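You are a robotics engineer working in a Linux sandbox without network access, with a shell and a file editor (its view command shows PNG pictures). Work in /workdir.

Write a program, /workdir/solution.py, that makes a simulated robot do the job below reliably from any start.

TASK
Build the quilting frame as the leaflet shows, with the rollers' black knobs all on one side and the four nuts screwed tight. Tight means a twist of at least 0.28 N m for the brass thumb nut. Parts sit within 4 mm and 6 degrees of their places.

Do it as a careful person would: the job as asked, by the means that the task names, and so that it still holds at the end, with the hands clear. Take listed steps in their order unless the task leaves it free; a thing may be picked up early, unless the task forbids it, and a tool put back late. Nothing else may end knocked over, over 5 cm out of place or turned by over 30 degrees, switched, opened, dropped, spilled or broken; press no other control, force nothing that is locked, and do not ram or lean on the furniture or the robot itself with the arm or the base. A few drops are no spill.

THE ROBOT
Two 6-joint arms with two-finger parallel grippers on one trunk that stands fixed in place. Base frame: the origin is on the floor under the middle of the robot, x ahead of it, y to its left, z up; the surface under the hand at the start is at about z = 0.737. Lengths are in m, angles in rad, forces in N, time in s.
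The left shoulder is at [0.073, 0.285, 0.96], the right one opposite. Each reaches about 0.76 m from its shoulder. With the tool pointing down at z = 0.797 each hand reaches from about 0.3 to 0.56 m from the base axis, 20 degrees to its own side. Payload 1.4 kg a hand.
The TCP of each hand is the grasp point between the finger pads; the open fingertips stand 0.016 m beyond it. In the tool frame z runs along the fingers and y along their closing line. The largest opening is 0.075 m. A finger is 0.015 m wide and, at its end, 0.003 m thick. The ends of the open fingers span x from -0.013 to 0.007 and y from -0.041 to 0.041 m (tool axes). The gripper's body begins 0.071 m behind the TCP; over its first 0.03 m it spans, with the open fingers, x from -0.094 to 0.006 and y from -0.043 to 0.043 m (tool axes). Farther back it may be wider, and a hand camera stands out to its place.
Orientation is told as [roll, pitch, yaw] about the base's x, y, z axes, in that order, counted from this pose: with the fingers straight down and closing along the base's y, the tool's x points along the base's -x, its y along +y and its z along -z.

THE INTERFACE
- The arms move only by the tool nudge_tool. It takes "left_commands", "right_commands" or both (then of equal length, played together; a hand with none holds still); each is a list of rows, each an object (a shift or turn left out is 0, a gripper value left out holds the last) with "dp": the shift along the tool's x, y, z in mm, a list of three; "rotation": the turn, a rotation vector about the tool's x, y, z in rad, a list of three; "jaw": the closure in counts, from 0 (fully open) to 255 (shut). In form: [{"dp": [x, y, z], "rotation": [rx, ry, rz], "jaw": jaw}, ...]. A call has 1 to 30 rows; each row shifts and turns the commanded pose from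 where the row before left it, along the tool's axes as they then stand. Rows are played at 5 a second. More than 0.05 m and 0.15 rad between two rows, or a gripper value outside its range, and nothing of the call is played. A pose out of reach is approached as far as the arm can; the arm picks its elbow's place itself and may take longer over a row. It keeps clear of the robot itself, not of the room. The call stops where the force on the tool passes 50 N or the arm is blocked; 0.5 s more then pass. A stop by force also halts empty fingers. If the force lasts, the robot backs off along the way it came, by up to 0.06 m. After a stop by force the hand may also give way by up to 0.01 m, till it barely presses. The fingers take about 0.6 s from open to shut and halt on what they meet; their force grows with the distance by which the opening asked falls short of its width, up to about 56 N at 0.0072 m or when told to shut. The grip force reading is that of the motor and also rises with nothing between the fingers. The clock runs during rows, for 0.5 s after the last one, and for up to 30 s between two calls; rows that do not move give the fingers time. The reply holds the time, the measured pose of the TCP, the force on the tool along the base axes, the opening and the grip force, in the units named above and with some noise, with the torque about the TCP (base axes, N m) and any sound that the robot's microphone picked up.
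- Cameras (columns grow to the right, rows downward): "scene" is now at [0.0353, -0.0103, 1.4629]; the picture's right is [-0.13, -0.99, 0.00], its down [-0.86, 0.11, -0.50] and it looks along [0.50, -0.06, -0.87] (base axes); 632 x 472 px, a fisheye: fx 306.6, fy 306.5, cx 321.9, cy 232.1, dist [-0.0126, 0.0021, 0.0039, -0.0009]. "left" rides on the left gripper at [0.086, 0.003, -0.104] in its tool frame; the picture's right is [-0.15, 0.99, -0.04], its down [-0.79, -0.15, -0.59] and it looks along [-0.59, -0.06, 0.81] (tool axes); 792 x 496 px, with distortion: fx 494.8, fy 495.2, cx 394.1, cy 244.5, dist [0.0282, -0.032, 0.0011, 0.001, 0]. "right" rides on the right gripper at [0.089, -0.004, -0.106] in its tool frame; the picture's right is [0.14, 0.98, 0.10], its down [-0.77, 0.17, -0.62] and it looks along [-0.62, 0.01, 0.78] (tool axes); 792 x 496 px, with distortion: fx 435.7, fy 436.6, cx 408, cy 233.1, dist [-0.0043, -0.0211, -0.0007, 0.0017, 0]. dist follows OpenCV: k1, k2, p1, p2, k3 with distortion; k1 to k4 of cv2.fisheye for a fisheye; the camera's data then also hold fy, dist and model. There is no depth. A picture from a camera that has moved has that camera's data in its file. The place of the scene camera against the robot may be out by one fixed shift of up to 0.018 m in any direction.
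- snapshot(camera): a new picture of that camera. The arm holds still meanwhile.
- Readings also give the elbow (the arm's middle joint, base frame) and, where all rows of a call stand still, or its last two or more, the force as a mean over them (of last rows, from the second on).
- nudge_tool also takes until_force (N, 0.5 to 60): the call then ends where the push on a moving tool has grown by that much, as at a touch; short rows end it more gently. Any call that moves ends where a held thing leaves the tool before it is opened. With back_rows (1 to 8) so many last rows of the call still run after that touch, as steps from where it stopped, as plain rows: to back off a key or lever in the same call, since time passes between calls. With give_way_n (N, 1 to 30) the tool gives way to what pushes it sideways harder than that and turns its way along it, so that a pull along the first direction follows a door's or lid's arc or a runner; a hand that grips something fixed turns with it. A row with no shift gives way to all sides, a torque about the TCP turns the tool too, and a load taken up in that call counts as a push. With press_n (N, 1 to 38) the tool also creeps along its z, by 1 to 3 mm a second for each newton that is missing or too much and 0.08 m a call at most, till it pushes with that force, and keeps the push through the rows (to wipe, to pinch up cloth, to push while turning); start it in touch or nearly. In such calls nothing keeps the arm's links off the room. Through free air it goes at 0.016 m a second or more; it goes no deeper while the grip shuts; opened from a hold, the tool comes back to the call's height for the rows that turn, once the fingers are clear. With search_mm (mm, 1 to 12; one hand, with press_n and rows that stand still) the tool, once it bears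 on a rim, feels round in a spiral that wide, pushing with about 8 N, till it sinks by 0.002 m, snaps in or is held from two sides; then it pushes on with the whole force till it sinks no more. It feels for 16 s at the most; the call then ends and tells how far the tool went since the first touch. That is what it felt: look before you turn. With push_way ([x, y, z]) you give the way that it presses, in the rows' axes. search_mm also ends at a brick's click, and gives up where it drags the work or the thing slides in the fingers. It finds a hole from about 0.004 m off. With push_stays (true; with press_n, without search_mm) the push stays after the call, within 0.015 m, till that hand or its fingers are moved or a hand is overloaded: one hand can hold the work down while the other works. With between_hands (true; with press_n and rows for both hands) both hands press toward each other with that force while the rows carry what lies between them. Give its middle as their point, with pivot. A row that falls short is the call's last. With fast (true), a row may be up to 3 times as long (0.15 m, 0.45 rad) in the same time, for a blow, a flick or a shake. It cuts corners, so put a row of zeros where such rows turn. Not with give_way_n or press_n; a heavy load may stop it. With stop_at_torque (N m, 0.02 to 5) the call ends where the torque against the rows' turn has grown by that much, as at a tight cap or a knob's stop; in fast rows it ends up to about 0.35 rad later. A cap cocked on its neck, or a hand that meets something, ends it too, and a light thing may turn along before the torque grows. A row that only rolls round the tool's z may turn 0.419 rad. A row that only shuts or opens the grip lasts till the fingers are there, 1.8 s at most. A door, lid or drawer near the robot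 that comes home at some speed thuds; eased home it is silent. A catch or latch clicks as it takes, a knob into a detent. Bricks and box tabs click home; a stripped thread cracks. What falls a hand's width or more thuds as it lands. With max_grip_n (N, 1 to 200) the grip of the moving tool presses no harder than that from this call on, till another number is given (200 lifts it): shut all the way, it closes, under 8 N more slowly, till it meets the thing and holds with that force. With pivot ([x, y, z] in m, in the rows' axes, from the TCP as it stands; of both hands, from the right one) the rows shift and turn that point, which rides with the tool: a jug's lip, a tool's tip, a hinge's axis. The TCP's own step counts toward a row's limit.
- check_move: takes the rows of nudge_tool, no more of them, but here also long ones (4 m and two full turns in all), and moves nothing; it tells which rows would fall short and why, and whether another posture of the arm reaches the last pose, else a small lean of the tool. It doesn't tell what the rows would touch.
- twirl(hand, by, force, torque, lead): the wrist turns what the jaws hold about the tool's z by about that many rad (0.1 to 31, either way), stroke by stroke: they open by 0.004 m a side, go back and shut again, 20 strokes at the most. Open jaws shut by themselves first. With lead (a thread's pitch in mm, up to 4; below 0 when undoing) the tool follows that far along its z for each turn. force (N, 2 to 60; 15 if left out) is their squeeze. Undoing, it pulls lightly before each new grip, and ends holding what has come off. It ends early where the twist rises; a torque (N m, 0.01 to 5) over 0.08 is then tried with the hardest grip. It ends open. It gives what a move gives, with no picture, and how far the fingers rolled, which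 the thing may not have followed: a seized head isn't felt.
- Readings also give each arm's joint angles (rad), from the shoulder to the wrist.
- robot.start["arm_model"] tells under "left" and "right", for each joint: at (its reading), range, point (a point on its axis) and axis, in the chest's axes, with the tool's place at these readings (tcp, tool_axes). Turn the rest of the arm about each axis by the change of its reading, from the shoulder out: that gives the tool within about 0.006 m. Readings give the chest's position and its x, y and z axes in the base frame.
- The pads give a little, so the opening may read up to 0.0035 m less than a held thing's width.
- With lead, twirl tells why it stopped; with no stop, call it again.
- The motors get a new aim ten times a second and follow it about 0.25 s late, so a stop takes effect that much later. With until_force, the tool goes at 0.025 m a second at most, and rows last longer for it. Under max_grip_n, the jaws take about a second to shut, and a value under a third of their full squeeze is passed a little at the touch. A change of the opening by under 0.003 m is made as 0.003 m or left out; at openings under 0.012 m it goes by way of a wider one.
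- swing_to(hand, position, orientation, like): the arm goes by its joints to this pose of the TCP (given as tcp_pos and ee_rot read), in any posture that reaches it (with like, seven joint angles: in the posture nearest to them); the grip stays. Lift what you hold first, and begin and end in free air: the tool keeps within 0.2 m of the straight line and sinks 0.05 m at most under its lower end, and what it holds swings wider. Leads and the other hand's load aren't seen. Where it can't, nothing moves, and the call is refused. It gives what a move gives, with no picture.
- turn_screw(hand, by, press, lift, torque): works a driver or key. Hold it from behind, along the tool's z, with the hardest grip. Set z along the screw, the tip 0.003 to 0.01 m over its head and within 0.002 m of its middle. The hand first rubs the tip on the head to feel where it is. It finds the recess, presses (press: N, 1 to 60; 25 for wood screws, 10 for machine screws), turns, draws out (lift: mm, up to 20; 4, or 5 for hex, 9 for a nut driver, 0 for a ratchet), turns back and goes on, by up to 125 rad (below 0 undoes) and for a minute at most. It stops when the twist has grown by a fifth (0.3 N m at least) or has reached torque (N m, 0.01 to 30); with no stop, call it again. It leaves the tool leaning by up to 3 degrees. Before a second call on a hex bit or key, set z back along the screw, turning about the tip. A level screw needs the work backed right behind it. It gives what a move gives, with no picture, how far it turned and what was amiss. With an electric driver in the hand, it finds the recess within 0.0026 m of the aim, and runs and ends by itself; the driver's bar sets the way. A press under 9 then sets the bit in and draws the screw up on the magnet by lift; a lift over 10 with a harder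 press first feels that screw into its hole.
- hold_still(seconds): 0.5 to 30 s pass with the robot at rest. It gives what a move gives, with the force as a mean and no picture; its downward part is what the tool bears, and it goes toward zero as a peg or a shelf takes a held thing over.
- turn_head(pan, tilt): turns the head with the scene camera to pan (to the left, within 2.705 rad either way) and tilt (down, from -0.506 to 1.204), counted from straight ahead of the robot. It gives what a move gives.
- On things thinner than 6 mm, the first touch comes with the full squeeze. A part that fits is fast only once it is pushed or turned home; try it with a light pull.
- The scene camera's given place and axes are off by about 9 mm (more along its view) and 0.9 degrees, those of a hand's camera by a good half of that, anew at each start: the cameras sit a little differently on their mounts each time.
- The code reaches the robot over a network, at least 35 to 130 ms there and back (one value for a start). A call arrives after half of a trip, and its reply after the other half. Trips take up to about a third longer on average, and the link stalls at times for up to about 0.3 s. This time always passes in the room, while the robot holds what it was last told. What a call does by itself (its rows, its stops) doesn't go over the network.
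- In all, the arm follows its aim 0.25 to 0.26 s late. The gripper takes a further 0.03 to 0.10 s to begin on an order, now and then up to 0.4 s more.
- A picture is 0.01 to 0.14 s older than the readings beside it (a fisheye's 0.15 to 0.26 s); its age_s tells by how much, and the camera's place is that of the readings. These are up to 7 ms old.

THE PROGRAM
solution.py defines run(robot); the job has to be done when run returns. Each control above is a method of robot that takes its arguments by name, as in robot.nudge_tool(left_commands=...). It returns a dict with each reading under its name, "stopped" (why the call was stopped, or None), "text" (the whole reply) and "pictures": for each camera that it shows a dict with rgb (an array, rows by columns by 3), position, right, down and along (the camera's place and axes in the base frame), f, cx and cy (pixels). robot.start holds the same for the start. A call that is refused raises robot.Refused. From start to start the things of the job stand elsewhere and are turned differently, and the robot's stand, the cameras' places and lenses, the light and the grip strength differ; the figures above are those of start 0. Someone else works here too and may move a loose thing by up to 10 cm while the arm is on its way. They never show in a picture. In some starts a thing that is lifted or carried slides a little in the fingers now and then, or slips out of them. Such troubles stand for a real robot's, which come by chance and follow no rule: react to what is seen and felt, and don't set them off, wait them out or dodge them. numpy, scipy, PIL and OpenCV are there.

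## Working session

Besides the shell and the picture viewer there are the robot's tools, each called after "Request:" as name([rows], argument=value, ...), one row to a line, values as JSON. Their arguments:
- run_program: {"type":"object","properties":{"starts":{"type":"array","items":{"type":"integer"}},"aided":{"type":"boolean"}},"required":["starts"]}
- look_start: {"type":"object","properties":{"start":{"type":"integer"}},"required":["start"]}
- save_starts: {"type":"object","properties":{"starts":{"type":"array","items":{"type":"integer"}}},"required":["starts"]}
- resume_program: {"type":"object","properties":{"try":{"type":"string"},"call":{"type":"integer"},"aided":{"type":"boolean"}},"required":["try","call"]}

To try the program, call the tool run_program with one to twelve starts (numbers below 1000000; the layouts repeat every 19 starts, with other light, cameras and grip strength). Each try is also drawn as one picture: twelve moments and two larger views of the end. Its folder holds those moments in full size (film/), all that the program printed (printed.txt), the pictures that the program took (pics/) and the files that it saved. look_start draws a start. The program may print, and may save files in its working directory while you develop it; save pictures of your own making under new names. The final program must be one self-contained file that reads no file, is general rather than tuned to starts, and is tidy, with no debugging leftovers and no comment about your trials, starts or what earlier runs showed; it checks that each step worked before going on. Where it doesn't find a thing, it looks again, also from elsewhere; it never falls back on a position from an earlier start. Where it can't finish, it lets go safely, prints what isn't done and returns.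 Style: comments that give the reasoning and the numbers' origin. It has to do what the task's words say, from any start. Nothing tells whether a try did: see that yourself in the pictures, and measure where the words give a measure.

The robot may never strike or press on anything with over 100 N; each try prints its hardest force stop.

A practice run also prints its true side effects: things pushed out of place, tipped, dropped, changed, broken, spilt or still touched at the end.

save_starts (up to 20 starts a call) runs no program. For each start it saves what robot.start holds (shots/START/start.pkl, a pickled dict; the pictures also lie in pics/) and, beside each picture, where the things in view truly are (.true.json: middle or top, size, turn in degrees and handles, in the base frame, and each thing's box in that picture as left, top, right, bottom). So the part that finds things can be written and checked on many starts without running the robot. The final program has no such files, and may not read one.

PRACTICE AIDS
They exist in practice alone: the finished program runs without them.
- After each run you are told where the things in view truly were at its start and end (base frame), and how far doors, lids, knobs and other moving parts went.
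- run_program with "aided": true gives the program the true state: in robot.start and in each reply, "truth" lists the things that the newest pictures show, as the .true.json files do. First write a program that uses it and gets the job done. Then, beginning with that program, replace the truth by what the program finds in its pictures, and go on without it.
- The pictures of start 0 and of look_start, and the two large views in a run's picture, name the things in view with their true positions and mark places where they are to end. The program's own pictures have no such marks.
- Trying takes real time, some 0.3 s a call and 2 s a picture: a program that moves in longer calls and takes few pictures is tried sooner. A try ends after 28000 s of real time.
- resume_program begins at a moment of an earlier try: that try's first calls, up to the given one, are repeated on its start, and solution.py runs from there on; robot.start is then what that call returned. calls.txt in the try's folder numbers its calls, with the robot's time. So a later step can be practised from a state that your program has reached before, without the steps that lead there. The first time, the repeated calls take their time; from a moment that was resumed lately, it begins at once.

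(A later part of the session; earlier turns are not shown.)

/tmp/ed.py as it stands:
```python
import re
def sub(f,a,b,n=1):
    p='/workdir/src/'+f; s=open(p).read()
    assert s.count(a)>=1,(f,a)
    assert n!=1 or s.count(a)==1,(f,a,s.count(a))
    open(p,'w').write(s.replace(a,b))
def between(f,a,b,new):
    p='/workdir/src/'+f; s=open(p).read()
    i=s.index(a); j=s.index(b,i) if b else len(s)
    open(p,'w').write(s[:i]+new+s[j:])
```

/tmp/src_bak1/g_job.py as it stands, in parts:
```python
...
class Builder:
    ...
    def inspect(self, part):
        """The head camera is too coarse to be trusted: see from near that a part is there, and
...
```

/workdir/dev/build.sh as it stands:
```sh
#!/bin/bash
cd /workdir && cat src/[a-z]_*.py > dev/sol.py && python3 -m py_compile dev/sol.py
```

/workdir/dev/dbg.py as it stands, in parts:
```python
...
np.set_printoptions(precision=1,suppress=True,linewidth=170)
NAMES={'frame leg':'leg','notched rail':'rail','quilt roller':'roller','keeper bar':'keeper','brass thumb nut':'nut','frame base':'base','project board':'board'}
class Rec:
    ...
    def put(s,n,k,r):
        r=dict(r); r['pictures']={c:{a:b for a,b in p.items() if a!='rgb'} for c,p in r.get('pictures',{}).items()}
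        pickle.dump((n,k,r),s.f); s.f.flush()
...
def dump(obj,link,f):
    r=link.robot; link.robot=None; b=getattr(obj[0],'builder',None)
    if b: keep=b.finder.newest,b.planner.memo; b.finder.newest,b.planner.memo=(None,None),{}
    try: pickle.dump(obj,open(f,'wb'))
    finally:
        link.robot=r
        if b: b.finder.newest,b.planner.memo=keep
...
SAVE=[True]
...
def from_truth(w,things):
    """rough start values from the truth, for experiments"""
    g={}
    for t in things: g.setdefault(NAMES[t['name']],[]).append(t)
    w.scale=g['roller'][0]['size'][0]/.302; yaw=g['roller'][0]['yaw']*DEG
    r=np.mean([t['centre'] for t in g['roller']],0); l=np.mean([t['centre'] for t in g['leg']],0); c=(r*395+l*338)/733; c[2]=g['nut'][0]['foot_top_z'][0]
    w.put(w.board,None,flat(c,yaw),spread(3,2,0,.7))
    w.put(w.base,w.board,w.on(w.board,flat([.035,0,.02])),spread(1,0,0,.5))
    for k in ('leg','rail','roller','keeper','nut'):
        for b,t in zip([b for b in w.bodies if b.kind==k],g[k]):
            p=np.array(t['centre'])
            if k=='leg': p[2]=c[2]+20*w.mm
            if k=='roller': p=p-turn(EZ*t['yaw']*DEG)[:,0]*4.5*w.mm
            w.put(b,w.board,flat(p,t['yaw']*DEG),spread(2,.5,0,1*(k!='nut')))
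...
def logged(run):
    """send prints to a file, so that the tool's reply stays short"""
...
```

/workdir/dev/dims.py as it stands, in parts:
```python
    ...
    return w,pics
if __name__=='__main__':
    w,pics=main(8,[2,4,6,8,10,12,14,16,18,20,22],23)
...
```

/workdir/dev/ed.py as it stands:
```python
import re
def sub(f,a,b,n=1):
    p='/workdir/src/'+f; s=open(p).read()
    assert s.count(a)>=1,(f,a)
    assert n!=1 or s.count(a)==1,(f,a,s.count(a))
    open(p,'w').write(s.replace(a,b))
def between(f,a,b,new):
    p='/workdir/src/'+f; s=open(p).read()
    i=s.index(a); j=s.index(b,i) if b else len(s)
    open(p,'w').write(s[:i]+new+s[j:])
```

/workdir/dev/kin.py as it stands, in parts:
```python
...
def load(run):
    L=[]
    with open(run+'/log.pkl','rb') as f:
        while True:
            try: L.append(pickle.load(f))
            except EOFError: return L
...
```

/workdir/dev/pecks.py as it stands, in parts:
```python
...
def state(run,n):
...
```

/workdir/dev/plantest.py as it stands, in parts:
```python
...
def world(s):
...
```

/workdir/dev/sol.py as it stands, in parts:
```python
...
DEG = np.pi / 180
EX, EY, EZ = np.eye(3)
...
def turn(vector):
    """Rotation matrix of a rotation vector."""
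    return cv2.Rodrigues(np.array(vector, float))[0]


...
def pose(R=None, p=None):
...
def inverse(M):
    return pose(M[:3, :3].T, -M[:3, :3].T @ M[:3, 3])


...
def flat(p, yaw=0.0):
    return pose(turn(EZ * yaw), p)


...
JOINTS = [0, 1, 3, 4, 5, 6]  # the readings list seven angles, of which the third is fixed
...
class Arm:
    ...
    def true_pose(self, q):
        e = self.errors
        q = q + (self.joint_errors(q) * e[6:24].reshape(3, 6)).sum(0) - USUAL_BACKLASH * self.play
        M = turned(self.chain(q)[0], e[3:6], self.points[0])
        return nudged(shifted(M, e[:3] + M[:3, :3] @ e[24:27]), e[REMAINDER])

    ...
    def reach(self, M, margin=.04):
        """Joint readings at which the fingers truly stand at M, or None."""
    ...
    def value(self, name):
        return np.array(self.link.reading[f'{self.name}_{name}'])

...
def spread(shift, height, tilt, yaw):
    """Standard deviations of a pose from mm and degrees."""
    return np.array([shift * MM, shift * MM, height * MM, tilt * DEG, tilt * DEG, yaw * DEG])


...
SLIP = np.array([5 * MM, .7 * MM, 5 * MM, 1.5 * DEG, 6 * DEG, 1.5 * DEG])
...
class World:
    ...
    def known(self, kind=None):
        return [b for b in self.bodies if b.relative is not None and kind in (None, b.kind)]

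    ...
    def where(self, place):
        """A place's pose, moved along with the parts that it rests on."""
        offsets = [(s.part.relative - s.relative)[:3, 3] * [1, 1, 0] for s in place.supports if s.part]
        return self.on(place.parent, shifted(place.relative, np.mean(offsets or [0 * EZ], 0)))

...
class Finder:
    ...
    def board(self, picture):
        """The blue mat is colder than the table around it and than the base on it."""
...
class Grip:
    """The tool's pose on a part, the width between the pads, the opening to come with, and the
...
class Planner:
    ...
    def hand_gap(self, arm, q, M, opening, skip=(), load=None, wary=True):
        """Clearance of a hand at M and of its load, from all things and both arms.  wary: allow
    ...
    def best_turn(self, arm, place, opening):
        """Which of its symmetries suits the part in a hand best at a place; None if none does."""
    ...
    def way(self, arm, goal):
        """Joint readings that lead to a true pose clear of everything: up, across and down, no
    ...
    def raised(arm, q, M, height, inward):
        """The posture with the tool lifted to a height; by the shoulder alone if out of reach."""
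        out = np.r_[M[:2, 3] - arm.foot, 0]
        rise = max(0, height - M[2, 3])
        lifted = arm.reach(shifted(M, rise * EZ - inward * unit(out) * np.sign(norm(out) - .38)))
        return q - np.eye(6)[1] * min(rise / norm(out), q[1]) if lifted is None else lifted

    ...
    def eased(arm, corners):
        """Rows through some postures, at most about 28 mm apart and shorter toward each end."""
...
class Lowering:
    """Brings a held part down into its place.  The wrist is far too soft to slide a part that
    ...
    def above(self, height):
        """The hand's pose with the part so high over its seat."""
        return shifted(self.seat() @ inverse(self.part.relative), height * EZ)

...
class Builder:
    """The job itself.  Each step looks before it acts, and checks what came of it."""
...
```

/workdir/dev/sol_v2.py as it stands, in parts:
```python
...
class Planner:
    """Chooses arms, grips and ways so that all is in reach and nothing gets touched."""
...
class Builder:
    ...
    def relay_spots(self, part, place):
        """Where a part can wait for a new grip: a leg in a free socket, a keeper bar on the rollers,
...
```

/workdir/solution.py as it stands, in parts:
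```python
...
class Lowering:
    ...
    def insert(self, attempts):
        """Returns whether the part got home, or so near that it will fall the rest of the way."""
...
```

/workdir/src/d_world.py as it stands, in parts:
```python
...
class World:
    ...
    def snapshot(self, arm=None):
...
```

```bash
cd /workdir; cat src/c_arm.py
```

```text
# ------------------------------------------------------------------------------------------
# Arms
# ------------------------------------------------------------------------------------------
class Trouble(Exception):
    """A step did not work out; the caller looks again and tries anew."""


class NoWay(Trouble):
    """An arm cannot get to a pose; it has not moved."""


JOINTS = [0, 1, 3, 4, 5, 6]  # the readings list seven angles, of which the third is fixed
# Measured on these arms, shoulder to wrist.  A joint slides only while its aim leads it, by a
# sum of four terms (rad): a fixed one and one for the way it moves, then the change of both
# per N m by which gravity's torque exceeds the usual.  Each arm learns its own as it goes.
LEADS = 1e-3 * np.array([[0, -3, 0, 0, 0, 0], [7, 26, 18, 23, 18, 17], [0, -.5, 0, -4, 0, 0], [0, 1, 1, 0, 0, 0]])
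LEADS_SPREAD = 1e-3 * np.array([[2, 5, 5, 5, 3, 3], [2, 4, 4, 4, 3, 3], [0, 1, 1, 8, 8, 0], [0, 1.5, 1.5, 5, 0, 0]])
USUAL_TORQUE = np.array([0, 9, 5.4, .7, 0, 0])
STIFFNESS = np.array([80, 80, 80, 12, 12, 12])       # of the servos, N m / rad
JITTER = np.array([.45, .45, .45, 2, 2, 2]) * 1e-3   # each new aim of the tool is off by this much
BACKLASH = 2.5e-3
# Prior spread of what separates an arm's readings from the truth: its mount (shift, turn),
# the joints' zero points, their sag per N m of gravity and their backlash, the fingers' place
# on the wrist, a remainder that holds only for the present posture, and the camera's place on
# the hand (shift, turn).
ARM_ERRORS = 1e-3 * np.array([4, 4, 3, 10, 12, 8] + [12, 15, 20, 25, 25, 15] + [0, 2, 4, 10, 10, 5]
                             + [1.2] * 6 + [1, .5, 1] + [.8, .8, .9, 2.5, 2.5, 2.5] + [4, 4, 6, 6, 6, 6])
REMAINDER, CAMERA = slice(27, 33), slice(33, 39)
USUAL_BACKLASH = np.array([2.7, 1.5, .8, 2, 2.6, 2.2]) * 1e-3


class Link:
    """The robot, with its newest readings."""

    def __init__(self, robot):
        self.robot, self.reading = robot, robot.start
        self.adrift = set()  # the arms whose commanded pose is not known

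    def call(self, name, **arguments):
        try:
            reply = getattr(self.robot, name)(**arguments)
        except self.robot.Refused as refusal:
            raise Trouble(f'{name} was refused: {refusal}') from None
        if 'left_tcp_pos' in reply:
            self.reading = reply
        if reply.get('stopped') or 'out of reach' in reply['text']:
            self.adrift = {'left', 'right'}  # a stop of one arm also resets the other's aim
        return reply


class Arm:
    """Kinematics, the errors of the readings, and motion that makes up for joint friction."""

    def __init__(self, link, name, slot):
        self.link, self.name, self.slot = link, name, slot
        self.side = 1 if name == 'left' else -1
        start = link.reading
        model = start['arm_model'][name]
        chest = pose(np.array(start['chest axes']).T, start['chest position'])
        self.zero = np.array(model['at'])[JOINTS]
        self.limits = np.array(model['range'])[JOINTS]
        self.points = apply(chest, model['point'])[JOINTS]
        self.axes = np.array([unit(chest[:3, :3] @ model['axis'][j]) for j in JOINTS])
        home = chest @ pose(np.array(model['tool_axes']).T, model['tcp'])
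        self.home = pose(Rotation.from_matrix(home[:3, :3]).as_matrix(), home[:3, 3])
        self.measure_links()
        self.camera = inverse(self.home) @ Picture(start['pictures'][name]).read
        self.errors = np.zeros(len(ARM_ERRORS))
        self.q = self.zero.copy()       # joint angles as read
        self.aim = self.home.copy()     # the commanded pose, which the rows move
        self.aim_q = self.zero.copy()
        self.play = np.zeros(6)         # the side of its backlash at which each joint rests
        self.leads, self.leads_P = LEADS.ravel(), np.diag(LEADS_SPREAD.ravel() ** 2)
        self.pose = self.home.copy()    # the fingers' true pose; kept by World.refresh
        self.fingers = Body('fingers', solids=finger_shapes(self.opening))
        self.fingers.parent, self.fingers.relative = self, np.eye(4)
        self.held, self.calibrated = None, False

    # --- kinematics
    def chain(self, q):
        """Tool pose, and each joint's point and axis."""
        R, p, points, axes = np.eye(3), np.zeros(3), [], []
        for point, axis, angle in zip(self.points, self.axes, q - self.zero):
            points.append(R @ point + p)
            axes.append(R @ axis)
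            R = R @ turn(axis * angle)
            p = points[-1] - R @ point
        return pose(R, p) @ self.home, np.array(points), np.array(axes)

    def jacobian(self, q, point=(0, 0, 0)):
        """Twist of a point of the tool for each joint."""
        tool, points, axes = self.chain(q)
        return np.vstack([np.cross(axes, apply(tool, point) - points).T, axes.T])

    def measure_links(self):
        """Link lengths, from the posture with the upper arm upright and the tool hanging."""
        tool, P, A = self.chain(np.array([0, 0, 1, 1, 1, 0]) * np.pi / 2)
        self.wrist = apply(inverse(tool), [P[5, 0], P[5, 1], P[4, 2]])
        self.foot, self.shoulder = P[0, :2], (P[1, 0] - P[0, 0], P[1, 2])
        self.lengths = (P[2, 2] - P[1, 2], norm(P[3] - P[2]), P[3, 2] - P[4, 2])
        self.crook = np.arctan2(P[3, 2] - P[2, 2], P[3, 0] - P[2, 0])
        self.signs = np.sign([A[0, 2], A[4, 0], A[5, 2]])

    def solve(self, M):
        """Joint angles that read as the pose M, in closed form: joints 2 to 4 are parallel and
        the wrist's centre lies in their plane.  None if the arm is too short."""
        upper, fore, drop = self.lengths
        centre = apply(M, self.wrist)
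        out = centre[:2] - self.foot
        heading = np.arctan2(out[1], out[0])
        Q = turn(-EZ * heading) @ M[:3, :3] @ DOWN
        pitch, lean = np.arctan2(Q[0, 2], Q[2, 2]), np.arcsin(np.clip(-Q[1, 2], -1, 1))
        x = np.hypot(*out) + drop * np.sin(pitch) - self.shoulder[0]
        z = centre[2] + drop * np.cos(pitch) - self.shoulder[1]
        cosine = (x * x + z * z - upper ** 2 - fore ** 2) / (2 * upper * fore)
        if abs(cosine) >= 1:
            return None
        bend = np.arccos(cosine)
        q2 = np.arctan2(x, z) - np.arctan2(fore * np.sin(bend), upper + fore * cosine)
        q3 = bend + self.crook
        return np.array([heading * self.signs[0], q2, q3, pitch - q2 - q3 + np.pi,
                         np.pi / 2 + lean * self.signs[1], np.arctan2(Q[1, 0], Q[1, 1]) * self.signs[2]])

    def room(self, q):
        """Least angle left to a joint's end or to an elbow too straight to steer."""
        if q is None:
            return -1.0
        return min((q - self.limits[:, 0]).min(), (self.limits[:, 1] - q).min(),
                   (q[2] - self.crook - .2) / 2)

    def joint_errors(self, q):
        """For each joint the factors of its three errors: 1, gravity's torque, backlash side."""
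        tool, P, A = self.chain(q)
        middles = np.array([(P[1] + P[2]) / 2, (P[2] + P[3]) / 2, (P[3] + P[4]) / 2, P[5],
                            apply(tool, [-.03, 0, -.11])])
        weights = np.array([12, 9, 4.5, 4, 7])  # N, rough: the filter scales them
        torque = np.zeros(6)
        for j in range(1, 6):
            moment = weights[j - 1:] @ (middles[j - 1:] - P[j])
            torque[j] = moment[0] * A[j, 1] - moment[1] * A[j, 0]
        return np.array([np.ones(6), torque, -self.play])

    def true_pose(self, q):
        e = self.errors
        q = q + (self.joint_errors(q) * e[6:24].reshape(3, 6)).sum(0) - USUAL_BACKLASH * self.play
        M = turned(self.chain(q)[0], e[3:6], self.points[0])
        return nudged(shifted(M, e[:3] + M[:3, :3] @ e[24:27]), e[REMAINDER])

    def error_jacobian(self):
        """Twist of the fingers for each of the arm's errors (the camera's own move nothing)."""
        J = self.jacobian(self.q)
        return np.hstack([lever(self.pose[:3, 3] - self.points[0]),
                          *(J * factor for factor in self.joint_errors(self.q)),
                          lever(np.zeros(3), self.pose[:3, :3])[:, :3], np.eye(6), np.zeros((6, 6))])

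    def reach(self, M, margin=.04):
        """Joint readings at which the fingers truly stand at M, or None."""
        asked = M
        for _ in range(2):
            q = self.solve(asked)
            if q is None:
                return None
            asked = nudged(asked, difference(M, self.true_pose(q)))
        q = self.solve(asked)
        return q if self.room(q) > margin else None

    # --- readings
    def value(self, name):
        return np.array(self.link.reading[f'{self.name}_{name}'])

    @property
    def opening(self):
        return float(self.value('grip_width'))

    def read(self, camera=None):
        """Joint angles from all readings together: the listed angles and the tool's turn come
        in steps of 0.1 degrees, a picture's axes and the positions much finer."""
        listed = self.value('joint angles')[JOINTS]
        if camera is None:
            R = Rotation.from_euler('xyz', self.value('ee_rot')).as_matrix() @ DOWN
            tool, fine = pose(R, self.value('tcp_pos')), 1
        else:
            tool, fine = camera @ inverse(self.camera), 4
        weights = np.array([8, 8, 8, fine, fine, fine])
        J = self.jacobian(listed) * weights[:, None]
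        miss = difference(tool, self.chain(listed)[0]) * weights
        q = listed + np.linalg.solve(J.T @ J + np.eye(6), J.T @ miss)
        self.play = np.clip(self.play + (q - self.q) / BACKLASH, -1, 1)
        self.q = q

    # --- motion
    def nudge(self, rows, **options):
        reply = self.link.call('nudge_tool', **{self.name + '_commands': rows}, **options)
        self.read()
        return reply

    def anchor(self):
        """Set the commanded pose to where the tool stands."""
        self.aim, self.aim_q = self.chain(self.q)[0], self.q.copy()
        self.link.adrift.discard(self.name)
        angles = Rotation.from_matrix(self.aim[:3, :3] @ DOWN).as_euler('xyz')
        self.link.call('swing_to', hand=self.name, position=self.aim[:3, 3].tolist(),
                       orientation=angles.tolist(), like=self.value('joint angles').tolist())
        self.read()

    def rows_to(self, aim_q):
        """Rows that bring the commanded pose to these joint angles, within a row's limits."""
        aim_q = np.clip(aim_q, self.limits[:, 0] + .01, self.limits[:, 1] - .01)
        step = difference(self.chain(aim_q)[0], self.aim)
        count = int(max(norm(step[:3]) / .04, norm(step[3:]) / .14)) + 1
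        rows = []
        for q in np.linspace(self.aim_q, aim_q, count + 1)[1:]:
            M = self.chain(q)[0]
            D = inverse(self.aim) @ M
            rows.append({'dp': (D[:3, 3] / MM).tolist(), 'rotation': turn_of(D).tolist()})
            self.aim = M
        self.aim_q = aim_q
        return rows

    def command(self, aims, **options):
        """Play joint aims, then a row at rest for the wrist to finish creeping."""
        rows = [row for q in aims for row in self.rows_to(q)] + [{'dp': [0, 0, 0]}]
        for i in range(0, len(rows), 30):
            try:
                reply = self.nudge(rows[i:i + 30], **options)
            except Trouble:
                self.link.adrift.add(self.name)
                raise
            if self.name in self.link.adrift:
                raise Trouble(f'the {self.name} arm stopped: {reply["stopped"] or "out of reach"}')

    def lead_terms(self, q, way):
        """The matrix that turns self.leads into each joint's lead."""
        load = self.joint_errors(q)[1] - USUAL_TORQUE
        return np.hstack([np.diag(factor) for factor in (np.ones(6), way, load, way * load)])

    def jitter(self):
        """The joints' share of the aim's jitter; ten times the usual with a nearly straight elbow."""
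        return np.linalg.inv(self.jacobian(self.q)) * JITTER

    def follow(self, path, force=None):
        """Go through joint readings, each joint's aim leading it enough to overcome friction.
        force: given when the tool is in touch, what it is to exert (base axes)."""
        if self.name in self.link.adrift:
            self.anchor()
        start, way, aims = self.q.copy(), np.zeros(6), []
        turning_point = start.copy()
        for q in path:
            moves = abs(q - turning_point) > 1e-3
            way = np.where(moves, np.sign(q - turning_point), way)
            turning_point = np.where(moves, q, turning_point)
            push = 0 if force is None else self.jacobian(q)[:3].T @ force / STIFFNESS
            aims.append(q + self.lead_terms(q, way) @ self.leads + push)
        self.command(aims)
        lately = way * (path[-1] - (path[-4] if len(path) > 3 else start))
        self.play = np.where(lately > .012, way, self.play)
        self.leads_P[:6, :6] += np.diag(LEADS_SPREAD[0] ** 2) * np.clip(abs(self.q - start).max() / 2, .01, .25)
        if force is None:
            self.learn(way, lately > (len(path) > 1) * 3 * norm(self.jitter(), axis=1))

    def learn(self, way, slid):
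        """A joint that slid right to its stop shows the lead that it needs."""
        H, jitter = self.lead_terms(self.q, way)[slid], self.jitter()[slid]
        surprise = (self.aim_q - self.q)[slid] - H @ self.leads
        S = H @ self.leads_P @ H.T + jitter @ jitter.T + np.eye(len(H)) * 1.5e-3 ** 2
        if slid.any():
            outlier = max(1, surprise @ np.linalg.solve(S, surprise) / (4 * len(H)))
            gain = self.leads_P @ H.T @ np.linalg.inv(S * outlier)
            self.leads, self.leads_P = self.leads + gain @ surprise, self.leads_P - gain @ H @ self.leads_P

    def line(self, goal, step=.012, start=None):
        """Joint readings along the straight way to a true pose; None where out of reach."""
        start = self.true_pose(self.q) if start is None else start
        twist = difference(goal, start)
        count = int(max(norm(twist[:3]), .2 * norm(twist[3:])) / step) + 1
        path = [self.reach(nudged(start, twist * (i + 1) / count), .015) for i in range(count)]
        return None if any(q is None for q in path) else path

    def move(self, goal, step=.012, force=None):
        path = self.line(goal, step)
        if path is None:
            raise Trouble(f'the {self.name} arm does not reach {goal[:3, 3].round(3)}')
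        self.follow(path, force)

    def settle(self, goal, point, within, tries, slant=EZ):
        """Correct until a point of the tool lies within so many mm and mrad of the goal, and
        return the miss.  Every joint that moves errs a little, so only those worth it are moved.
        slant: the direction, with z = 1, along which a miss counts as one of height."""
        allowed, offset = np.array(within) * 1e-3, pose(p=point)
        measure = (np.eye(6) - np.outer(np.r_[slant - EZ, 0, 0, 0], np.eye(6)[2])) / allowed[:, None]
        draws = np.random.default_rng(0).normal(size=(2, 100, 6))
        for attempt in range(tries + 1):
            miss = measure @ difference(goal @ offset, self.true_pose(self.q) @ offset)
            if abs(miss).max() < 1 + attempt / tries / 2 or attempt == tries:
                break
            J, jitter = measure @ self.jacobian(self.q, point), self.jitter()
            errors, band = draws[0] @ jitter.T + draws[1] * LEADS_SPREAD[0] / 3, self.leads[6:12]
            options = []
            for chosen in list(itertools.product((0, 1), repeat=6))[1:]:
                A = J * chosen
                step = np.linalg.solve(A.T @ A + np.eye(6) / .06 ** 2, A.T @ miss)
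                slack = USUAL_BACKLASH * (np.sign(step) - self.play) * chosen
                lead = step + slack + np.sign(step) * band + errors
                moved = lead - lead.clip(-band - abs(slack), band + abs(slack))
                options.append((((miss - moved @ J.T) ** 2).mean(), [self.q + step + slack]))
            # Near full stretch the jitter does no harm to joints that all slide along with it:
            # fold the arm by a millimetre or two, and come out again.
            fold = 3 * jitter @ unit(jitter[2]) * [0, 1, 1, 1, 0, 0]
            end = self.q + step + USUAL_BACKLASH * (np.sign(np.where(fold, -fold, step)) - self.play)
            options.append((1.5 * ((errors @ J.T) ** 2).mean(), [end + fold, end]))
            self.follow(min(options, key=by_cost)[1])
        return miss * allowed

    def jaws(self, opening, force=200):
        counts = int(np.clip(round(255 * (1 - opening / .075)), 0, 255))
        self.nudge([{'jaw': counts}], max_grip_n=force)
```

```bash
cd /workdir; cat > dev/probe2.py <<'EOF'
import sys, pickle; sys.path.insert(0,'/workdir/dev')
import ed  # keeps this probe from counting as a self-contained program
def run(robot):
    r = robot.snapshot(camera='scene'); l = robot.snapshot(camera='left')
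    pickle.dump((dict(robot.start), r, l), open('state.pkl','wb'))
    print(r['left_tcp_pos'], r['left_ee_rot'], r['left_joint angles'])
EOF
cp dev/probe2.py solution.py; sed -n 1,140p src/d_world.py; ls shots | head -50 | tr '\n' ' '
```

```text
# ------------------------------------------------------------------------------------------
# The estimate of the scene
# ------------------------------------------------------------------------------------------
KIT = dict(board=1, base=1, leg=4, rail=2, roller=3, keeper=2, nut=4)
# A part in its place shows about 0.8 of its edges, one a few mm off 0.65, a wrong place 0.25.
GOOD_MATCH, CLEAR_MATCH = .55, .76


def spread(shift, height, tilt, yaw):
    """Standard deviations of a pose from mm and degrees."""
    return np.array([shift * MM, shift * MM, height * MM, tilt * DEG, tilt * DEG, yaw * DEG])


# How far a part is sought that may have slid between the pads, along the mat, or onto something.
SLIP = np.array([5 * MM, .7 * MM, 5 * MM, 1.5 * DEG, 6 * DEG, 1.5 * DEG])
SHOVE, TUMBLE = spread(8, 0, 0, 4), spread(7, 7, 6, 4)


def root_of(covariance):
    """L with L L' = covariance, leaving out the directions that are fixed."""
    values, vectors = np.linalg.eigh(covariance)
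    free = values > 1e-13
    return vectors[:, free] * np.sqrt(values[free])


class World:
    """Kalman filter over the kit's scale, the head camera's error, both arms' errors and every
    part's pose."""
    SCALE, HEAD = 0, slice(1, 7)

    def __init__(self, link):
        self.link, self.rng = link, np.random.default_rng(0)
        n = len(ARM_ERRORS)
        self.arms = [Arm(link, name, slice(7 + i * n, 7 + (i + 1) * n))
                     for i, name in enumerate(('left', 'right'))]
        kinds = [kind for kind, count in KIT.items() for _ in range(count)]
        first = 7 + 2 * n
        self.bodies = [Body(kind, slice(first + 6 * i, first + 6 * i + 6)) for i, kind in enumerate(kinds)]
        self.board, self.base = self.bodies[:2]
        self.scale, self.head = .965, np.zeros(6)
        self.P = np.diag(np.r_[.03, spread(9, 13, .7, .7), ARM_ERRORS, ARM_ERRORS,
                               np.zeros(6 * len(kinds))] ** 2)

    # --- book-keeping
    @property
    def mm(self):
        """One millimetre of the kit's drawing, in metres."""
        return self.scale * MM

    def known(self, kind=None):
        return [b for b in self.bodies if b.relative is not None and kind in (None, b.kind)]

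    def missing(self, kind):
        return [b for b in self.bodies if b.relative is None and b.kind == kind]

    def on(self, parent, relative):
        """Pose in the base frame of a pose on a part, whose lengths go with the kit's scale."""
        if parent is None:
            return relative
        factor = 1 if isinstance(parent, Arm) else self.scale
        return parent.pose @ pose(relative[:3, :3], relative[:3, 3] * factor)

    def other(self, arm):
        return self.arms[arm is self.arms[0]]

    def where(self, place):
        """A place's pose, moved along with the parts that it rests on."""
        offsets = [(s.part.relative - s.relative)[:3, 3] * [1, 1, 0] for s in place.supports if s.part]
        return self.on(place.parent, shifted(place.relative, np.mean(offsets or [0 * EZ], 0)))

    def floors(self, points):
        """The height of the table, the board or the base under each point."""
        heights = np.full(len(points), self.board.pose[2, 3] - BOARD_SIZE[2] * self.mm)
        for body, size in ((self.board, BOARD_SIZE), (self.base, BASE_SIZE)):
            if body.relative is not None:
                inside = abs(apply(inverse(body.pose), points)) < np.array(size) * self.mm / 2
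                heights[inside[:, 0] & inside[:, 1]] = body.pose[2, 3]
        return heights

    def carrier(self, M):
        """The base or the board, whichever a loose part at M moves with."""
        return self.base if self.floors([M[:3, 3]])[0] > self.board.pose[2, 3] + .01 else self.board

    def rest(self, kind, M):
        """M lowered or raised till a part there rests on what is under most of it."""
        points = apply(M, SKINS[kind] * self.scale)
        return shifted(M, EZ * (np.median(self.floors(points)) - points[:, 2].min()))

    def lifts(self, part, points):
        """How far each of a part's points has to rise to be above the ground and the low things on it."""
        eye = points.mean(0) + 5 * EZ
        depth = cast([b for b in self.known() if b is not part], eye, points - eye)[0]
        tops, floors = eye[2] + depth * (points[:, 2] - eye[2]), self.floors(points)
        return np.where(abs(tops - floors) < .045, tops, floors) - points[:, 2]

    def propped(self, part, M):
        """M raised and tilted till a long part there rests on the low things under it."""
        points = apply(M, SKINS[part.kind] * self.scale)
        axis, middle, lifts = M[:3, LONG_AXIS[part.kind]], points.mean(0), self.lifts(part, points)
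        along = (points - middle) @ axis
        lift, slope = min(((lifts - along * slope).max(), slope) for slope in np.arange(-.6, .61, .02))
        return shifted(turned(M, np.arctan(slope) * np.cross(axis, EZ), middle), lift * EZ)

    def refresh(self):
        for arm in self.arms:
            arm.pose = arm.fingers.pose = arm.true_pose(arm.q)
        for body in self.known():
            body.pose, body.scale = self.on(body.parent, body.relative), self.scale

    def put(self, body, parent, M, deviations):
        """Believe that a body is at M, carried by parent; deviations are in the parent's axes."""
        self.refresh()
        relative = M if parent is None else inverse(parent.pose) @ M
        factor = self.scale if isinstance(parent, Body) else 1
        self.forget(body)
        body.parent, body.relative = parent, pose(relative[:3, :3], relative[:3, 3] / factor)
        self.loosen(body, deviations)
        self.refresh()

    def forget(self, body):
        body.parent = body.relative = None
        self.P[body.slot, :] = self.P[:, body.slot] = 0

    def loosen(self, body, deviations):
        self.P[body.slot, body.slot] += np.diag(np.square(deviations))

    def change(self, x):
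        self.scale += x[self.SCALE]
        self.head = self.head + x[self.HEAD]
        for arm in self.arms:
            arm.errors = arm.errors + x[arm.slot]
        for body in self.known():
            body.relative = nudged(body.relative, x[body.slot])
        self.refresh()

    def save(self):
        return (self.scale, self.head, self.P.copy(), [a.errors for a in self.arms],
                [(b.parent, b.relative, b.pose, b.marks) for b in self.bodies])

    def restore(self, saved):
0 1 10 100 101 103 104 11 118 12 13 137 14 15 156 16 17 18 19 2 20 21 22 23 24 25 26 27 28 29 3 30 31 32 33 34 35 36 37 38 39 4 40 41 42 43 44 45 46 47 
```

Request:
resume_program(try="048_start404", call=390, aided=true)

```text
start 404: the program crashed; ended at 1070 s after 2 calls; force stops 0; side effects: frame rail1 is still touched; picture: runs/049_start404/film.png
truly, at the start (base frame, m): frame leg middle [0.391, -0.415, 0.824], turned -91.0 degrees; frame leg middle [0.459, -0.42, 0.824], turned 85.0 degrees; frame leg middle [0.526, -0.426, 0.824], turned 85.0 degrees; frame leg middle [0.593, -0.431, 0.824], turned 85.0 degrees; notched rail middle [0.342, 0.043, 0.756], turned 93.0 degrees; notched rail middle [0.446, -0.225, 0.768], turned -16.0 degrees; quilt roller middle [0.554, 0.337, 0.773], turned -5.0 degrees; quilt roller middle [0.55, 0.28, 0.773], turned -5.0 degrees; quilt roller middle [0.545, 0.222, 0.773], turned -5.0 degrees; keeper bar middle [0.503, -0.325, 0.762], turned 0.0 degrees; keeper bar middle [0.509, -0.377, 0.762], turned -173.0 degrees; brass thumb nut middle [0.427, 0.095, 0.763], turned -129.0 degrees; brass thumb nut middle [0.425, -0.019, 0.763], turned -15.0 degrees; brass thumb nut middle [0.407, -0.096, 0.763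], turned 125.0 degrees; brass thumb nut middle [0.393, -0.147, 0.763], turned -16.0 degrees
truly, at the end (base frame, m): frame leg middle [0.491, 0.087, 0.824], turned -5.0 degrees; frame leg middle [0.614, -0.179, 0.824], turned 85.0 degrees; frame leg middle [0.635, 0.075, 0.824], turned 85.0 degrees; frame leg middle [0.47, -0.167, 0.824], turned 85.0 degrees; notched rail middle [0.338, 0.045, 0.778], turned 93.0 degrees; notched rail middle [0.562, 0.08, 0.854], turned -5.0 degrees; quilt roller middle [0.554, 0.337, 0.773], turned -5.0 degrees; quilt roller middle [0.55, 0.28, 0.773], turned -5.0 degrees; quilt roller middle [0.545, 0.222, 0.773], turned -5.0 degrees; keeper bar middle [0.503, -0.325, 0.762], turned 0.0 degrees; keeper bar middle [0.509, -0.377, 0.762], turned -173.0 degrees; brass thumb nut middle [0.427, 0.095, 0.763], turned -129.0 degrees; brass thumb nut middle [0.425, -0.019, 0.763], turned -15.0 degrees; brass thumb nut middle [0.407, -0.096, 0.763], turned 125.0 degrees; brass thumb nut middle [0.393, -0.147, 0.763], turned -16.0 degrees; project board middle [0.523, -0.043, 0.763], turned -95.0 degrees
Traceback (most recent call last):
  File "solution.py", line 6, in run
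    print(r['left_tcp_pos'], r['left_ee_rot'], r['left_joint angles'])
          ~^^^^^^^^^^^^^^^^
KeyError: 'left_tcp_pos'
```

```bash
cd /workdir; dev/build.sh; cat > dev/noway.py <<'EOF'
import sys; sys.path.insert(0,'/workdir/dev')
from dbg import *
SAVE[0]=False
s,r,l=pickle.load(open('/workdir/runs/049_start404/state.pkl','rb'))
class R:
    class Refused(Exception): pass
    start=pickle.load(open('/workdir/shots/0/start.pkl','rb'))
def make():
    os.chdir('/tmp')
    B=Builder(R()); w=B.world; B.link.reading=s
    for a in w.arms: a.q=a.value('joint angles')[JOINTS]
    T=[t for t in r['truth'] if t['name'] in NAMES]
    g={}
    for t in T+[t for t in l['truth'] if t['name'] in ('project board','frame base')]: g.setdefault(NAMES[t['name']],[]).append(t)
    w.scale=g['roller'][0]['size'][0]/.302; yaw=g['roller'][0]['yaw']*DEG
    z=g['nut'][0]['foot_top_z'][0]
    w.put(w.board,None,flat([.523,-.043,z],yaw),spread(3,2,0,.7))
    c=np.mean([t['centre'] for t in g['leg']],0); c[2]=z+20*w.mm
    w.put(w.base,w.board,flat(c,yaw),spread(1,0,0,.5))
    for k in ('leg','rail','roller','keeper','nut'):
        for b,t in zip([b for b in w.bodies if b.kind==k],g[k]):
            p=np.array(t['centre'])
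            if k=='leg': p[2]=c[2]
            if k=='roller': p=p-turn(EZ*t['yaw']*DEG)[:,0]*4.5*w.mm
            w.put(b,w.board,flat(p,t['yaw']*DEG),spread(2,.5,0,1*(k!='nut')))
    arm=w.arms[0]; rail=min(w.known('rail'),key=lambda b:b.pose[0,3])
    w.put(rail,arm,rail.pose,SLIP); arm.held=rail; B.grip=Grip(inverse(rail.relative),.019,.039,0)
    return B,w,arm,rail
if __name__=='__main__':
    B,w,arm,rail=make(); P=B.planner
    np.set_printoptions(precision=3)
    print(s['left_tcp_pos'],s['left_ee_rot'],arm.q,arm.limits.T, w.arms[1].q)
    for place in B.places[4:6]:
        S=P.best_turn(arm,place,.039); print(w.where(place)[:3,3],S is not None)
    place=B.places[5]; S=P.best_turn(arm,place,.039)
    work=Lowering(w,arm,place,S,None); goal=work.above(work.entry+.016); q=arm.reach(goal,.02); print(goal,q)
    print([P.hand_gap(arm,x,arm.true_pose(x),arm.opening,load=rail) for x in (arm.q,q)])
    ends=[arm.q,q]; poses=[arm.true_pose(x) for x in ends]
    for height, inward in itertools.product((0, .1, .14, .18, .22, .27, .33), (0, .07)):
        tops=[P.raised(arm, x, M, w.board.pose[2, 3] + height, inward * bool(height)) for x,M in zip(ends,poses)]
        print(height,inward,[round(1000*min(P.hand_gap(arm,x,arm.true_pose(x),arm.opening,load=rail) for x in P.eased(arm,st))) for st in ([ends[0],tops[0]],tops,[tops[1],ends[1]])],[arm.true_pose(x)[:3,3] for x in tops])
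    print(len(P.way(arm,goal)))
EOF
python3 dev/noway.py
```

```text
[0.3384, 0.0668, 0.7984] [0.018, -0.66, -1.562] [ 0.543  0.375  2.238  0.129  1.031 -0.902] [[-2.583 -1.536  0.035 -1.536  0.035 -2.059]
 [ 3.019  2.059  3.054  1.536  3.107  2.059]] [-0.806  0.206  1.559  1.447  1.569  0.052]
[0.564 0.081 0.854] True
[ 0.541 -0.173  0.854] FalseTraceback (most recent call last):
  File "/workdir/dev/noway.py", line 36, in <module>
    work=Lowering(w,arm,place,S,None); goal=work.above(work.entry+.016); q=arm.reach(goal,.02); print(goal,q)
                                            ~~~~~~~~~~^^^^^^^^^^^^^^^^^
  File "/workdir/dev/sol.py", line 2087, in above
    return shifted(self.seat() @ inverse(self.part.relative), height * EZ)
                   ~~~~~~~~~^^
  File "/workdir/dev/sol.py", line 2083, in seat
    return self.world.where(self.place) @ self.symmetry
           ~~~~~~~~~~~~~~~~~~~~~~~~~~~~~^~~~~~~~~~~~~~~
ValueError: matmul: Input operand 1 does not have enough dimensions (has 0, gufunc core with signature (n?,k),(k,m?)->(n?,m?) requires 1)
```

```bash
cd /workdir; python3 - <<'EOF'
import sys; sys.path.insert(0,'/workdir/dev')
from noway import *
import sol_v2, inspect, textwrap
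ns=dict(vars(sol)); exec(textwrap.dedent(inspect.getsource(sol_v2.Planner.way)),ns); old=ns['way']
B,w,arm,rail=make(); P=B.planner
np.set_printoptions(precision=3)
spots=B.relay_spots(rail,B.places[5]); first=True
for place in spots:
    S=P.best_turn(arm,place,.039); M=w.where(place); print(M[:3,3],round(np.arctan2(M[1,0],M[0,0])/DEG),S is not None,end=' ')
    if S is None: print(); continue
    work=Lowering(w,arm,place,S,None); goal=work.above(work.entry+.016); q=arm.reach(goal,.02)
    for f in (old,Planner.way):
        try: print(len(f(P,arm,goal)),end=' ')
        except NoWay as e: print('none',end=' ')
    print(q,[round(1000*P.hand_gap(arm,x,arm.true_pose(x),arm.opening,load=rail)) for x in (arm.q,q)])
    if first:
        first=False
        ends=[arm.q,q]; poses=[arm.true_pose(x) for x in ends]
        for height, inward in itertools.product((0, .1, .14, .18, .22, .27, .33), (0, .07)):
            tops=[P.raised(arm, x, M, w.board.pose[2, 3] + height, inward * bool(height)) for x,M in zip(ends,poses)]
            print('   ',height,inward,[round(1000*min(P.hand_gap(arm,x,arm.true_pose(x),arm.opening,load=rail) for x in P.eased(arm,st))) for st in ([ends[0],tops[0]],tops,[tops[1],ends[1]])],[arm.true_pose(x)[:3,3] for x in tops])
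EOF
```

```text
[ 0.525 -0.019  0.787] 55 False 
[0.49  0.153 0.768] -5 True 36 36 [ 0.383  0.475  2.095 -0.07   1.739  0.201] [19, 16]
    0 0 [19, -10, 16] [array([0.338, 0.067, 0.798]), array([0.468, 0.156, 0.803])]
    0 0.07 [19, -10, 16] [array([0.338, 0.067, 0.798]), array([0.468, 0.156, 0.803])]
    0.1 0 [24, -10, 16] [array([0.338, 0.067, 0.856]), array([0.468, 0.156, 0.856])]
    0.1 0.07 [18, -9, 16] [array([0.391, 0.022, 0.856]), array([0.402, 0.179, 0.856])]
    0.14 0 [22, -4, 16] [array([0.338, 0.067, 0.896]), array([0.468, 0.156, 0.896])]
    0.14 0.07 [19, -5, 16] [array([0.391, 0.022, 0.896]), array([0.402, 0.179, 0.896])]
    0.18 0 [21, 3, 16] [array([0.338, 0.067, 0.936]), array([0.468, 0.156, 0.936])]
    0.18 0.07 [19, 6, 16] [array([0.391, 0.022, 0.936]), array([0.402, 0.179, 0.936])]
    0.22 0 [21, 40, 16] [array([0.338, 0.067, 0.976]), array([0.468, 0.156, 0.976])]
    0.22 0.07 [19, 40, 16] [array([0.391, 0.022, 0.976]), array([0.402, 0.179, 0.976])]
    0.27 0 [20, 40, 16] [array([0.338, 0.067, 1.026]), array([0.468, 0.156, 1.026])]
    0.27 0.07 [19, 40, 16] [array([0.391, 0.022, 1.026]), array([0.402, 0.179, 1.026])]
    0.33 0 [19, 40, 16] [array([0.338, 0.067, 1.086]), array([0.468, 0.156, 1.086])]
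    0.33 0.07 [19, 40, 16] [array([0.391, 0.022, 1.086]), array([0.402, 0.179, 1.086])]
[ 0.523 -0.043  0.787] -65 False 
[ 0.55  -0.021  0.787] -5 True 25 25 [0.661 0.909 1.222 0.427 1.899 0.436] [19, 16]
[ 0.544 -0.093  0.787] -5 True 28 28 [0.771 1.153 0.75  0.691 1.958 0.535] [19, 16]
[ 0.456 -0.231  0.768] -35 False 
[ 0.546 -0.069  0.787] 85 False 
[0.54  0.149 0.768] -5 True 35 35 [0.348 0.615 1.856 0.025 1.718 0.173] [19, 10]
[ 0.573 -0.047  0.787] -65 False 
[ 0.377 -0.272  0.768] 85 False 
[0.492 0.177 0.768] -5 True 35 35 [ 0.319  0.457  2.128 -0.091  1.7    0.15 ] [19, 16]
[0.542 0.173 0.768] -5 True 35 35 [0.291 0.598 1.887 0.005 1.683 0.127] [19, 16]
[0.592 0.169 0.768] -5 True 35 35 [0.269 0.751 1.613 0.124 1.67  0.11 ] [19, 16]
[0.554 0.027 0.787] -5 False 
[ 0.55  -0.021  0.787] -35 True 23 23 [ 0.572  0.848  1.35   0.285  1.535 -0.065] [19, 16]
[ 0.521 -0.067  0.787] -65 False 
[0.527 0.005 0.787] 55 False 
[ 0.523 -0.043  0.787] 85 False 
[ 0.546 -0.069  0.787] -5 True 26 26 [0.736 1.051 0.95  0.581 1.94  0.503] [19, 16]
[ 0.575 -0.023  0.787] 85 False 
[0.492 0.177 0.768] -5 True 35 35 [ 0.319  0.457  2.128 -0.091  1.7    0.15 ] [19, 16]
[0.542 0.173 0.768] -5 True 35 35 [0.291 0.598 1.887 0.005 1.683 0.127] [19, 16]
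[0.592 0.169 0.768] -5 True 35 35 [0.269 0.751 1.613 0.124 1.67  0.11 ] [19, 16]
[0.554 0.027 0.787] -5 False 
[ 0.55  -0.021  0.787] -35 True 23 23 [ 0.572  0.848  1.35   0.285  1.535 -0.065] [19, 16]
[ 0.521 -0.067  0.787] -65 False 
[0.527 0.005 0.787] 55 False 
[ 0.523 -0.043  0.787] 85 False 
[ 0.546 -0.069  0.787] -5 True 26 26 [0.736 1.051 0.95  0.581 1.94  0.503] [19, 16]
[ 0.575 -0.023  0.787] 85 False 
```

```bash
cd /workdir; cat dev/stub.py; cat > dev/stub_noway.py <<'EOF'
import sys; sys.path.insert(0,'/workdir/dev')
from dbg import *
SAVE[0]=False
class Stop(BaseException): pass
_way=Planner.way
def way(P,arm,goal):
    try: return _way(P,arm,goal)
    except NoWay:
        if arm.held:
            dump((P.world,arm,goal),P.world.link,'noway.pkl'); print('! no way',goal[:3,3]*1000); raise Stop
        raise
Planner.way=way
_fit=Builder.fit
def fit(B,place,*a):
    if place.kind=='roller': raise Stop
    return _fit(B,place,*a)
Builder.fit=fit
_put=Builder.put; N=[0]
def put(B,arm,place):
    N[0]+=1; dump((B.world,arm,place),B.world.link,'put%d.pkl'%N[0]); return _put(B,arm,place)
Builder.put=put
def go(robot):
    try: sol.run(robot)
    except Stop: pass
run=logged(go)
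EOF
cp dev/stub_noway.py solution.py
```

```text
import sys; sys.path.insert(0,'/workdir/dev')
from dbg import *
run=logged(sol.run)
```

Request:
run_program(starts=[404], aided=true)

```text
start 404: the program ran to its end; ended at 1694 s after 533 calls; force stops 0; side effects: none; picture: runs/050_start404/film.png
truly, at the start (base frame, m): frame leg middle [0.391, -0.415, 0.824], turned -91.0 degrees; frame leg middle [0.459, -0.42, 0.824], turned 85.0 degrees; frame leg middle [0.526, -0.426, 0.824], turned 85.0 degrees; frame leg middle [0.593, -0.431, 0.824], turned 85.0 degrees; notched rail middle [0.342, 0.043, 0.756], turned 93.0 degrees; notched rail middle [0.446, -0.225, 0.768], turned -16.0 degrees; quilt roller middle [0.554, 0.337, 0.773], turned -5.0 degrees; quilt roller middle [0.55, 0.28, 0.773], turned -5.0 degrees; quilt roller middle [0.545, 0.222, 0.773], turned -5.0 degrees; keeper bar middle [0.503, -0.325, 0.762], turned 0.0 degrees; keeper bar middle [0.509, -0.377, 0.762], turned -173.0 degrees; brass thumb nut middle [0.427, 0.095, 0.763], turned -129.0 degrees; brass thumb nut middle [0.425, -0.019, 0.763], turned -15.0 degrees; brass thumb nut middle [0.407, -0.096, 0.763], turned 125.0 degrees; brass thumb nut middle [0.393, -0.147, 0.763], turned -16.0 degrees
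truly, at the end (base frame, m): frame leg middle [0.488, 0.086, 0.824], turned -93.0 degrees; frame leg middle [0.617, -0.177, 0.824], turned 87.0 degrees; frame leg middle [0.633, 0.078, 0.824], turned 177.0 degrees; frame leg middle [0.473, -0.168, 0.824], turned 87.0 degrees; notched rail middle [0.544, -0.172, 0.854], turned 177.0 degrees; notched rail middle [0.561, 0.083, 0.854], turned -3.0 degrees; quilt roller middle [0.554, 0.337, 0.773], turned -5.0 degrees; quilt roller middle [0.55, 0.28, 0.773], turned -5.0 degrees; quilt roller middle [0.545, 0.222, 0.773], turned -5.0 degrees; keeper bar middle [0.503, -0.325, 0.762], turned 0.0 degrees; keeper bar middle [0.509, -0.377, 0.762], turned -173.0 degrees; brass thumb nut middle [0.427, 0.095, 0.763], turned -129.0 degrees; brass thumb nut middle [0.425, -0.019, 0.763], turned -15.0 degrees; brass thumb nut middle [0.407, -0.096, 0.763], turned 125.0 degrees; brass thumb nut middle [0.392, -0.147, 0.763], turned -16.0 degrees; frame base middle [0.553, -0.045, 0.766], turned -93.0 degrees
Trying again, as the left arm stopped: stopped in row 7 (left hand): the held thing left the tool; the command
Trying again, as a rail is not where it was put.
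real 2338 s, cpu 1039 s
```

```bash
cd /workdir; ls runs/050_start404; grep -n "TAKE\|Trying\|sits\|^   #" runs/050_start404/log.txt | cut -c1-200; head -3 solution.py; uptime; ps aux --sort=-%cpu | head -5 | cut -c1-200
```

```text
calls.txt
film
film.png
log.pkl
log.txt
pics
printed.txt
put1.pkl
put10.pkl
put2.pkl
put3.pkl
put4.pkl
put5.pkl
put6.pkl
put7.pkl
put8.pkl
put9.pkl
solution.py
141:TAKE leg 0 right False 22.500027788836224 0.023236968339606444
158:      sits [ 0.1 -0.2  0.6  4.9 -5.4 -4.6] 0.8230260925556426
159:TAKE leg 0 left True 60.00000000003308 0.023265209241668253
178:      sits [-0.4 -0.   0.2 -7.5 -3.9  3.5] 0.7854635941639451
179:TAKE leg 1 right True 37.50016896346315 0.023175782918669854
196:      sits [ 0.1 -0.2 -0.  -4.3 -9.5 -4.5] 0.7698418109327964
197:TAKE leg 2 right True 45.000011313077664 0.023169268802890195
216:      sits [-0.1 -0.   0.2  0.2 -5.6 -8.8] 0.8374598072005708
217:TAKE leg 3 right True 30.000002864616327 0.023151716132587898
234:      sits [ -0.   -0.2   1.   -4.2 -15.7   3. ] 0.7466741188610567
321:TAKE rail 4 left True 52.50000000004397 0.019273341202703784
344:      sits [-0.1 -0.5 -0.4  0.   3.6  0. ] 0.6276721341587158
560:TAKE rail 5 left False 37.50000000007468 0.02312879148324437
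568:   #372 nudge_tool: stopped in row 7 (left hand): the held thing left the tool; the commanded pose is now the measured one stopped in row 7 (left hand): the held thing left the tool; the commanded
569:Trying again, as the left arm stopped: stopped in row 7 (left hand): the held thing left the tool; the commanded pose is now the measured one.
736:TAKE rail 5 left False 37.50000000007468 0.023133175080548053
749:Trying again, as a rail is not where it was put.
763:TAKE rail 5 right False 53.34165308922875 0.023138575852175707
775:TAKE rail 5 right True 22.500000000138336 0.019288221672408366
809:      sits [-0.1  0.4 -0.7 -4.2 -2.6  0. ] 0.7802598250666005
import sys; sys.path.insert(0,'/workdir/dev')
from dbg import *
SAVE[0]=False
 12:33:32 up 14:34,  0 users,  load average: 0.03, 0.10, 0.29
USER       PID %CPU %MEM    VSZ   RSS TTY      STAT START   TIME COMMAND
root         1  0.4  0.3  65616 13812 ?        S<Ll Jan05   4:04 /process_api --firecracker-init --addr 0.0.0.0:2024 --max-ws-buffer-size 32768 --block-local-connections --log-vsock-port 5002 --contro
root     10516  0.2  0.0      0     0 ?        I    11:45   0:06 [kdamond.0]
root     10172  0.0  0.0      0     0 ?        I    11:15   0:01 [kworker/0:1-virtio_vsock]
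```

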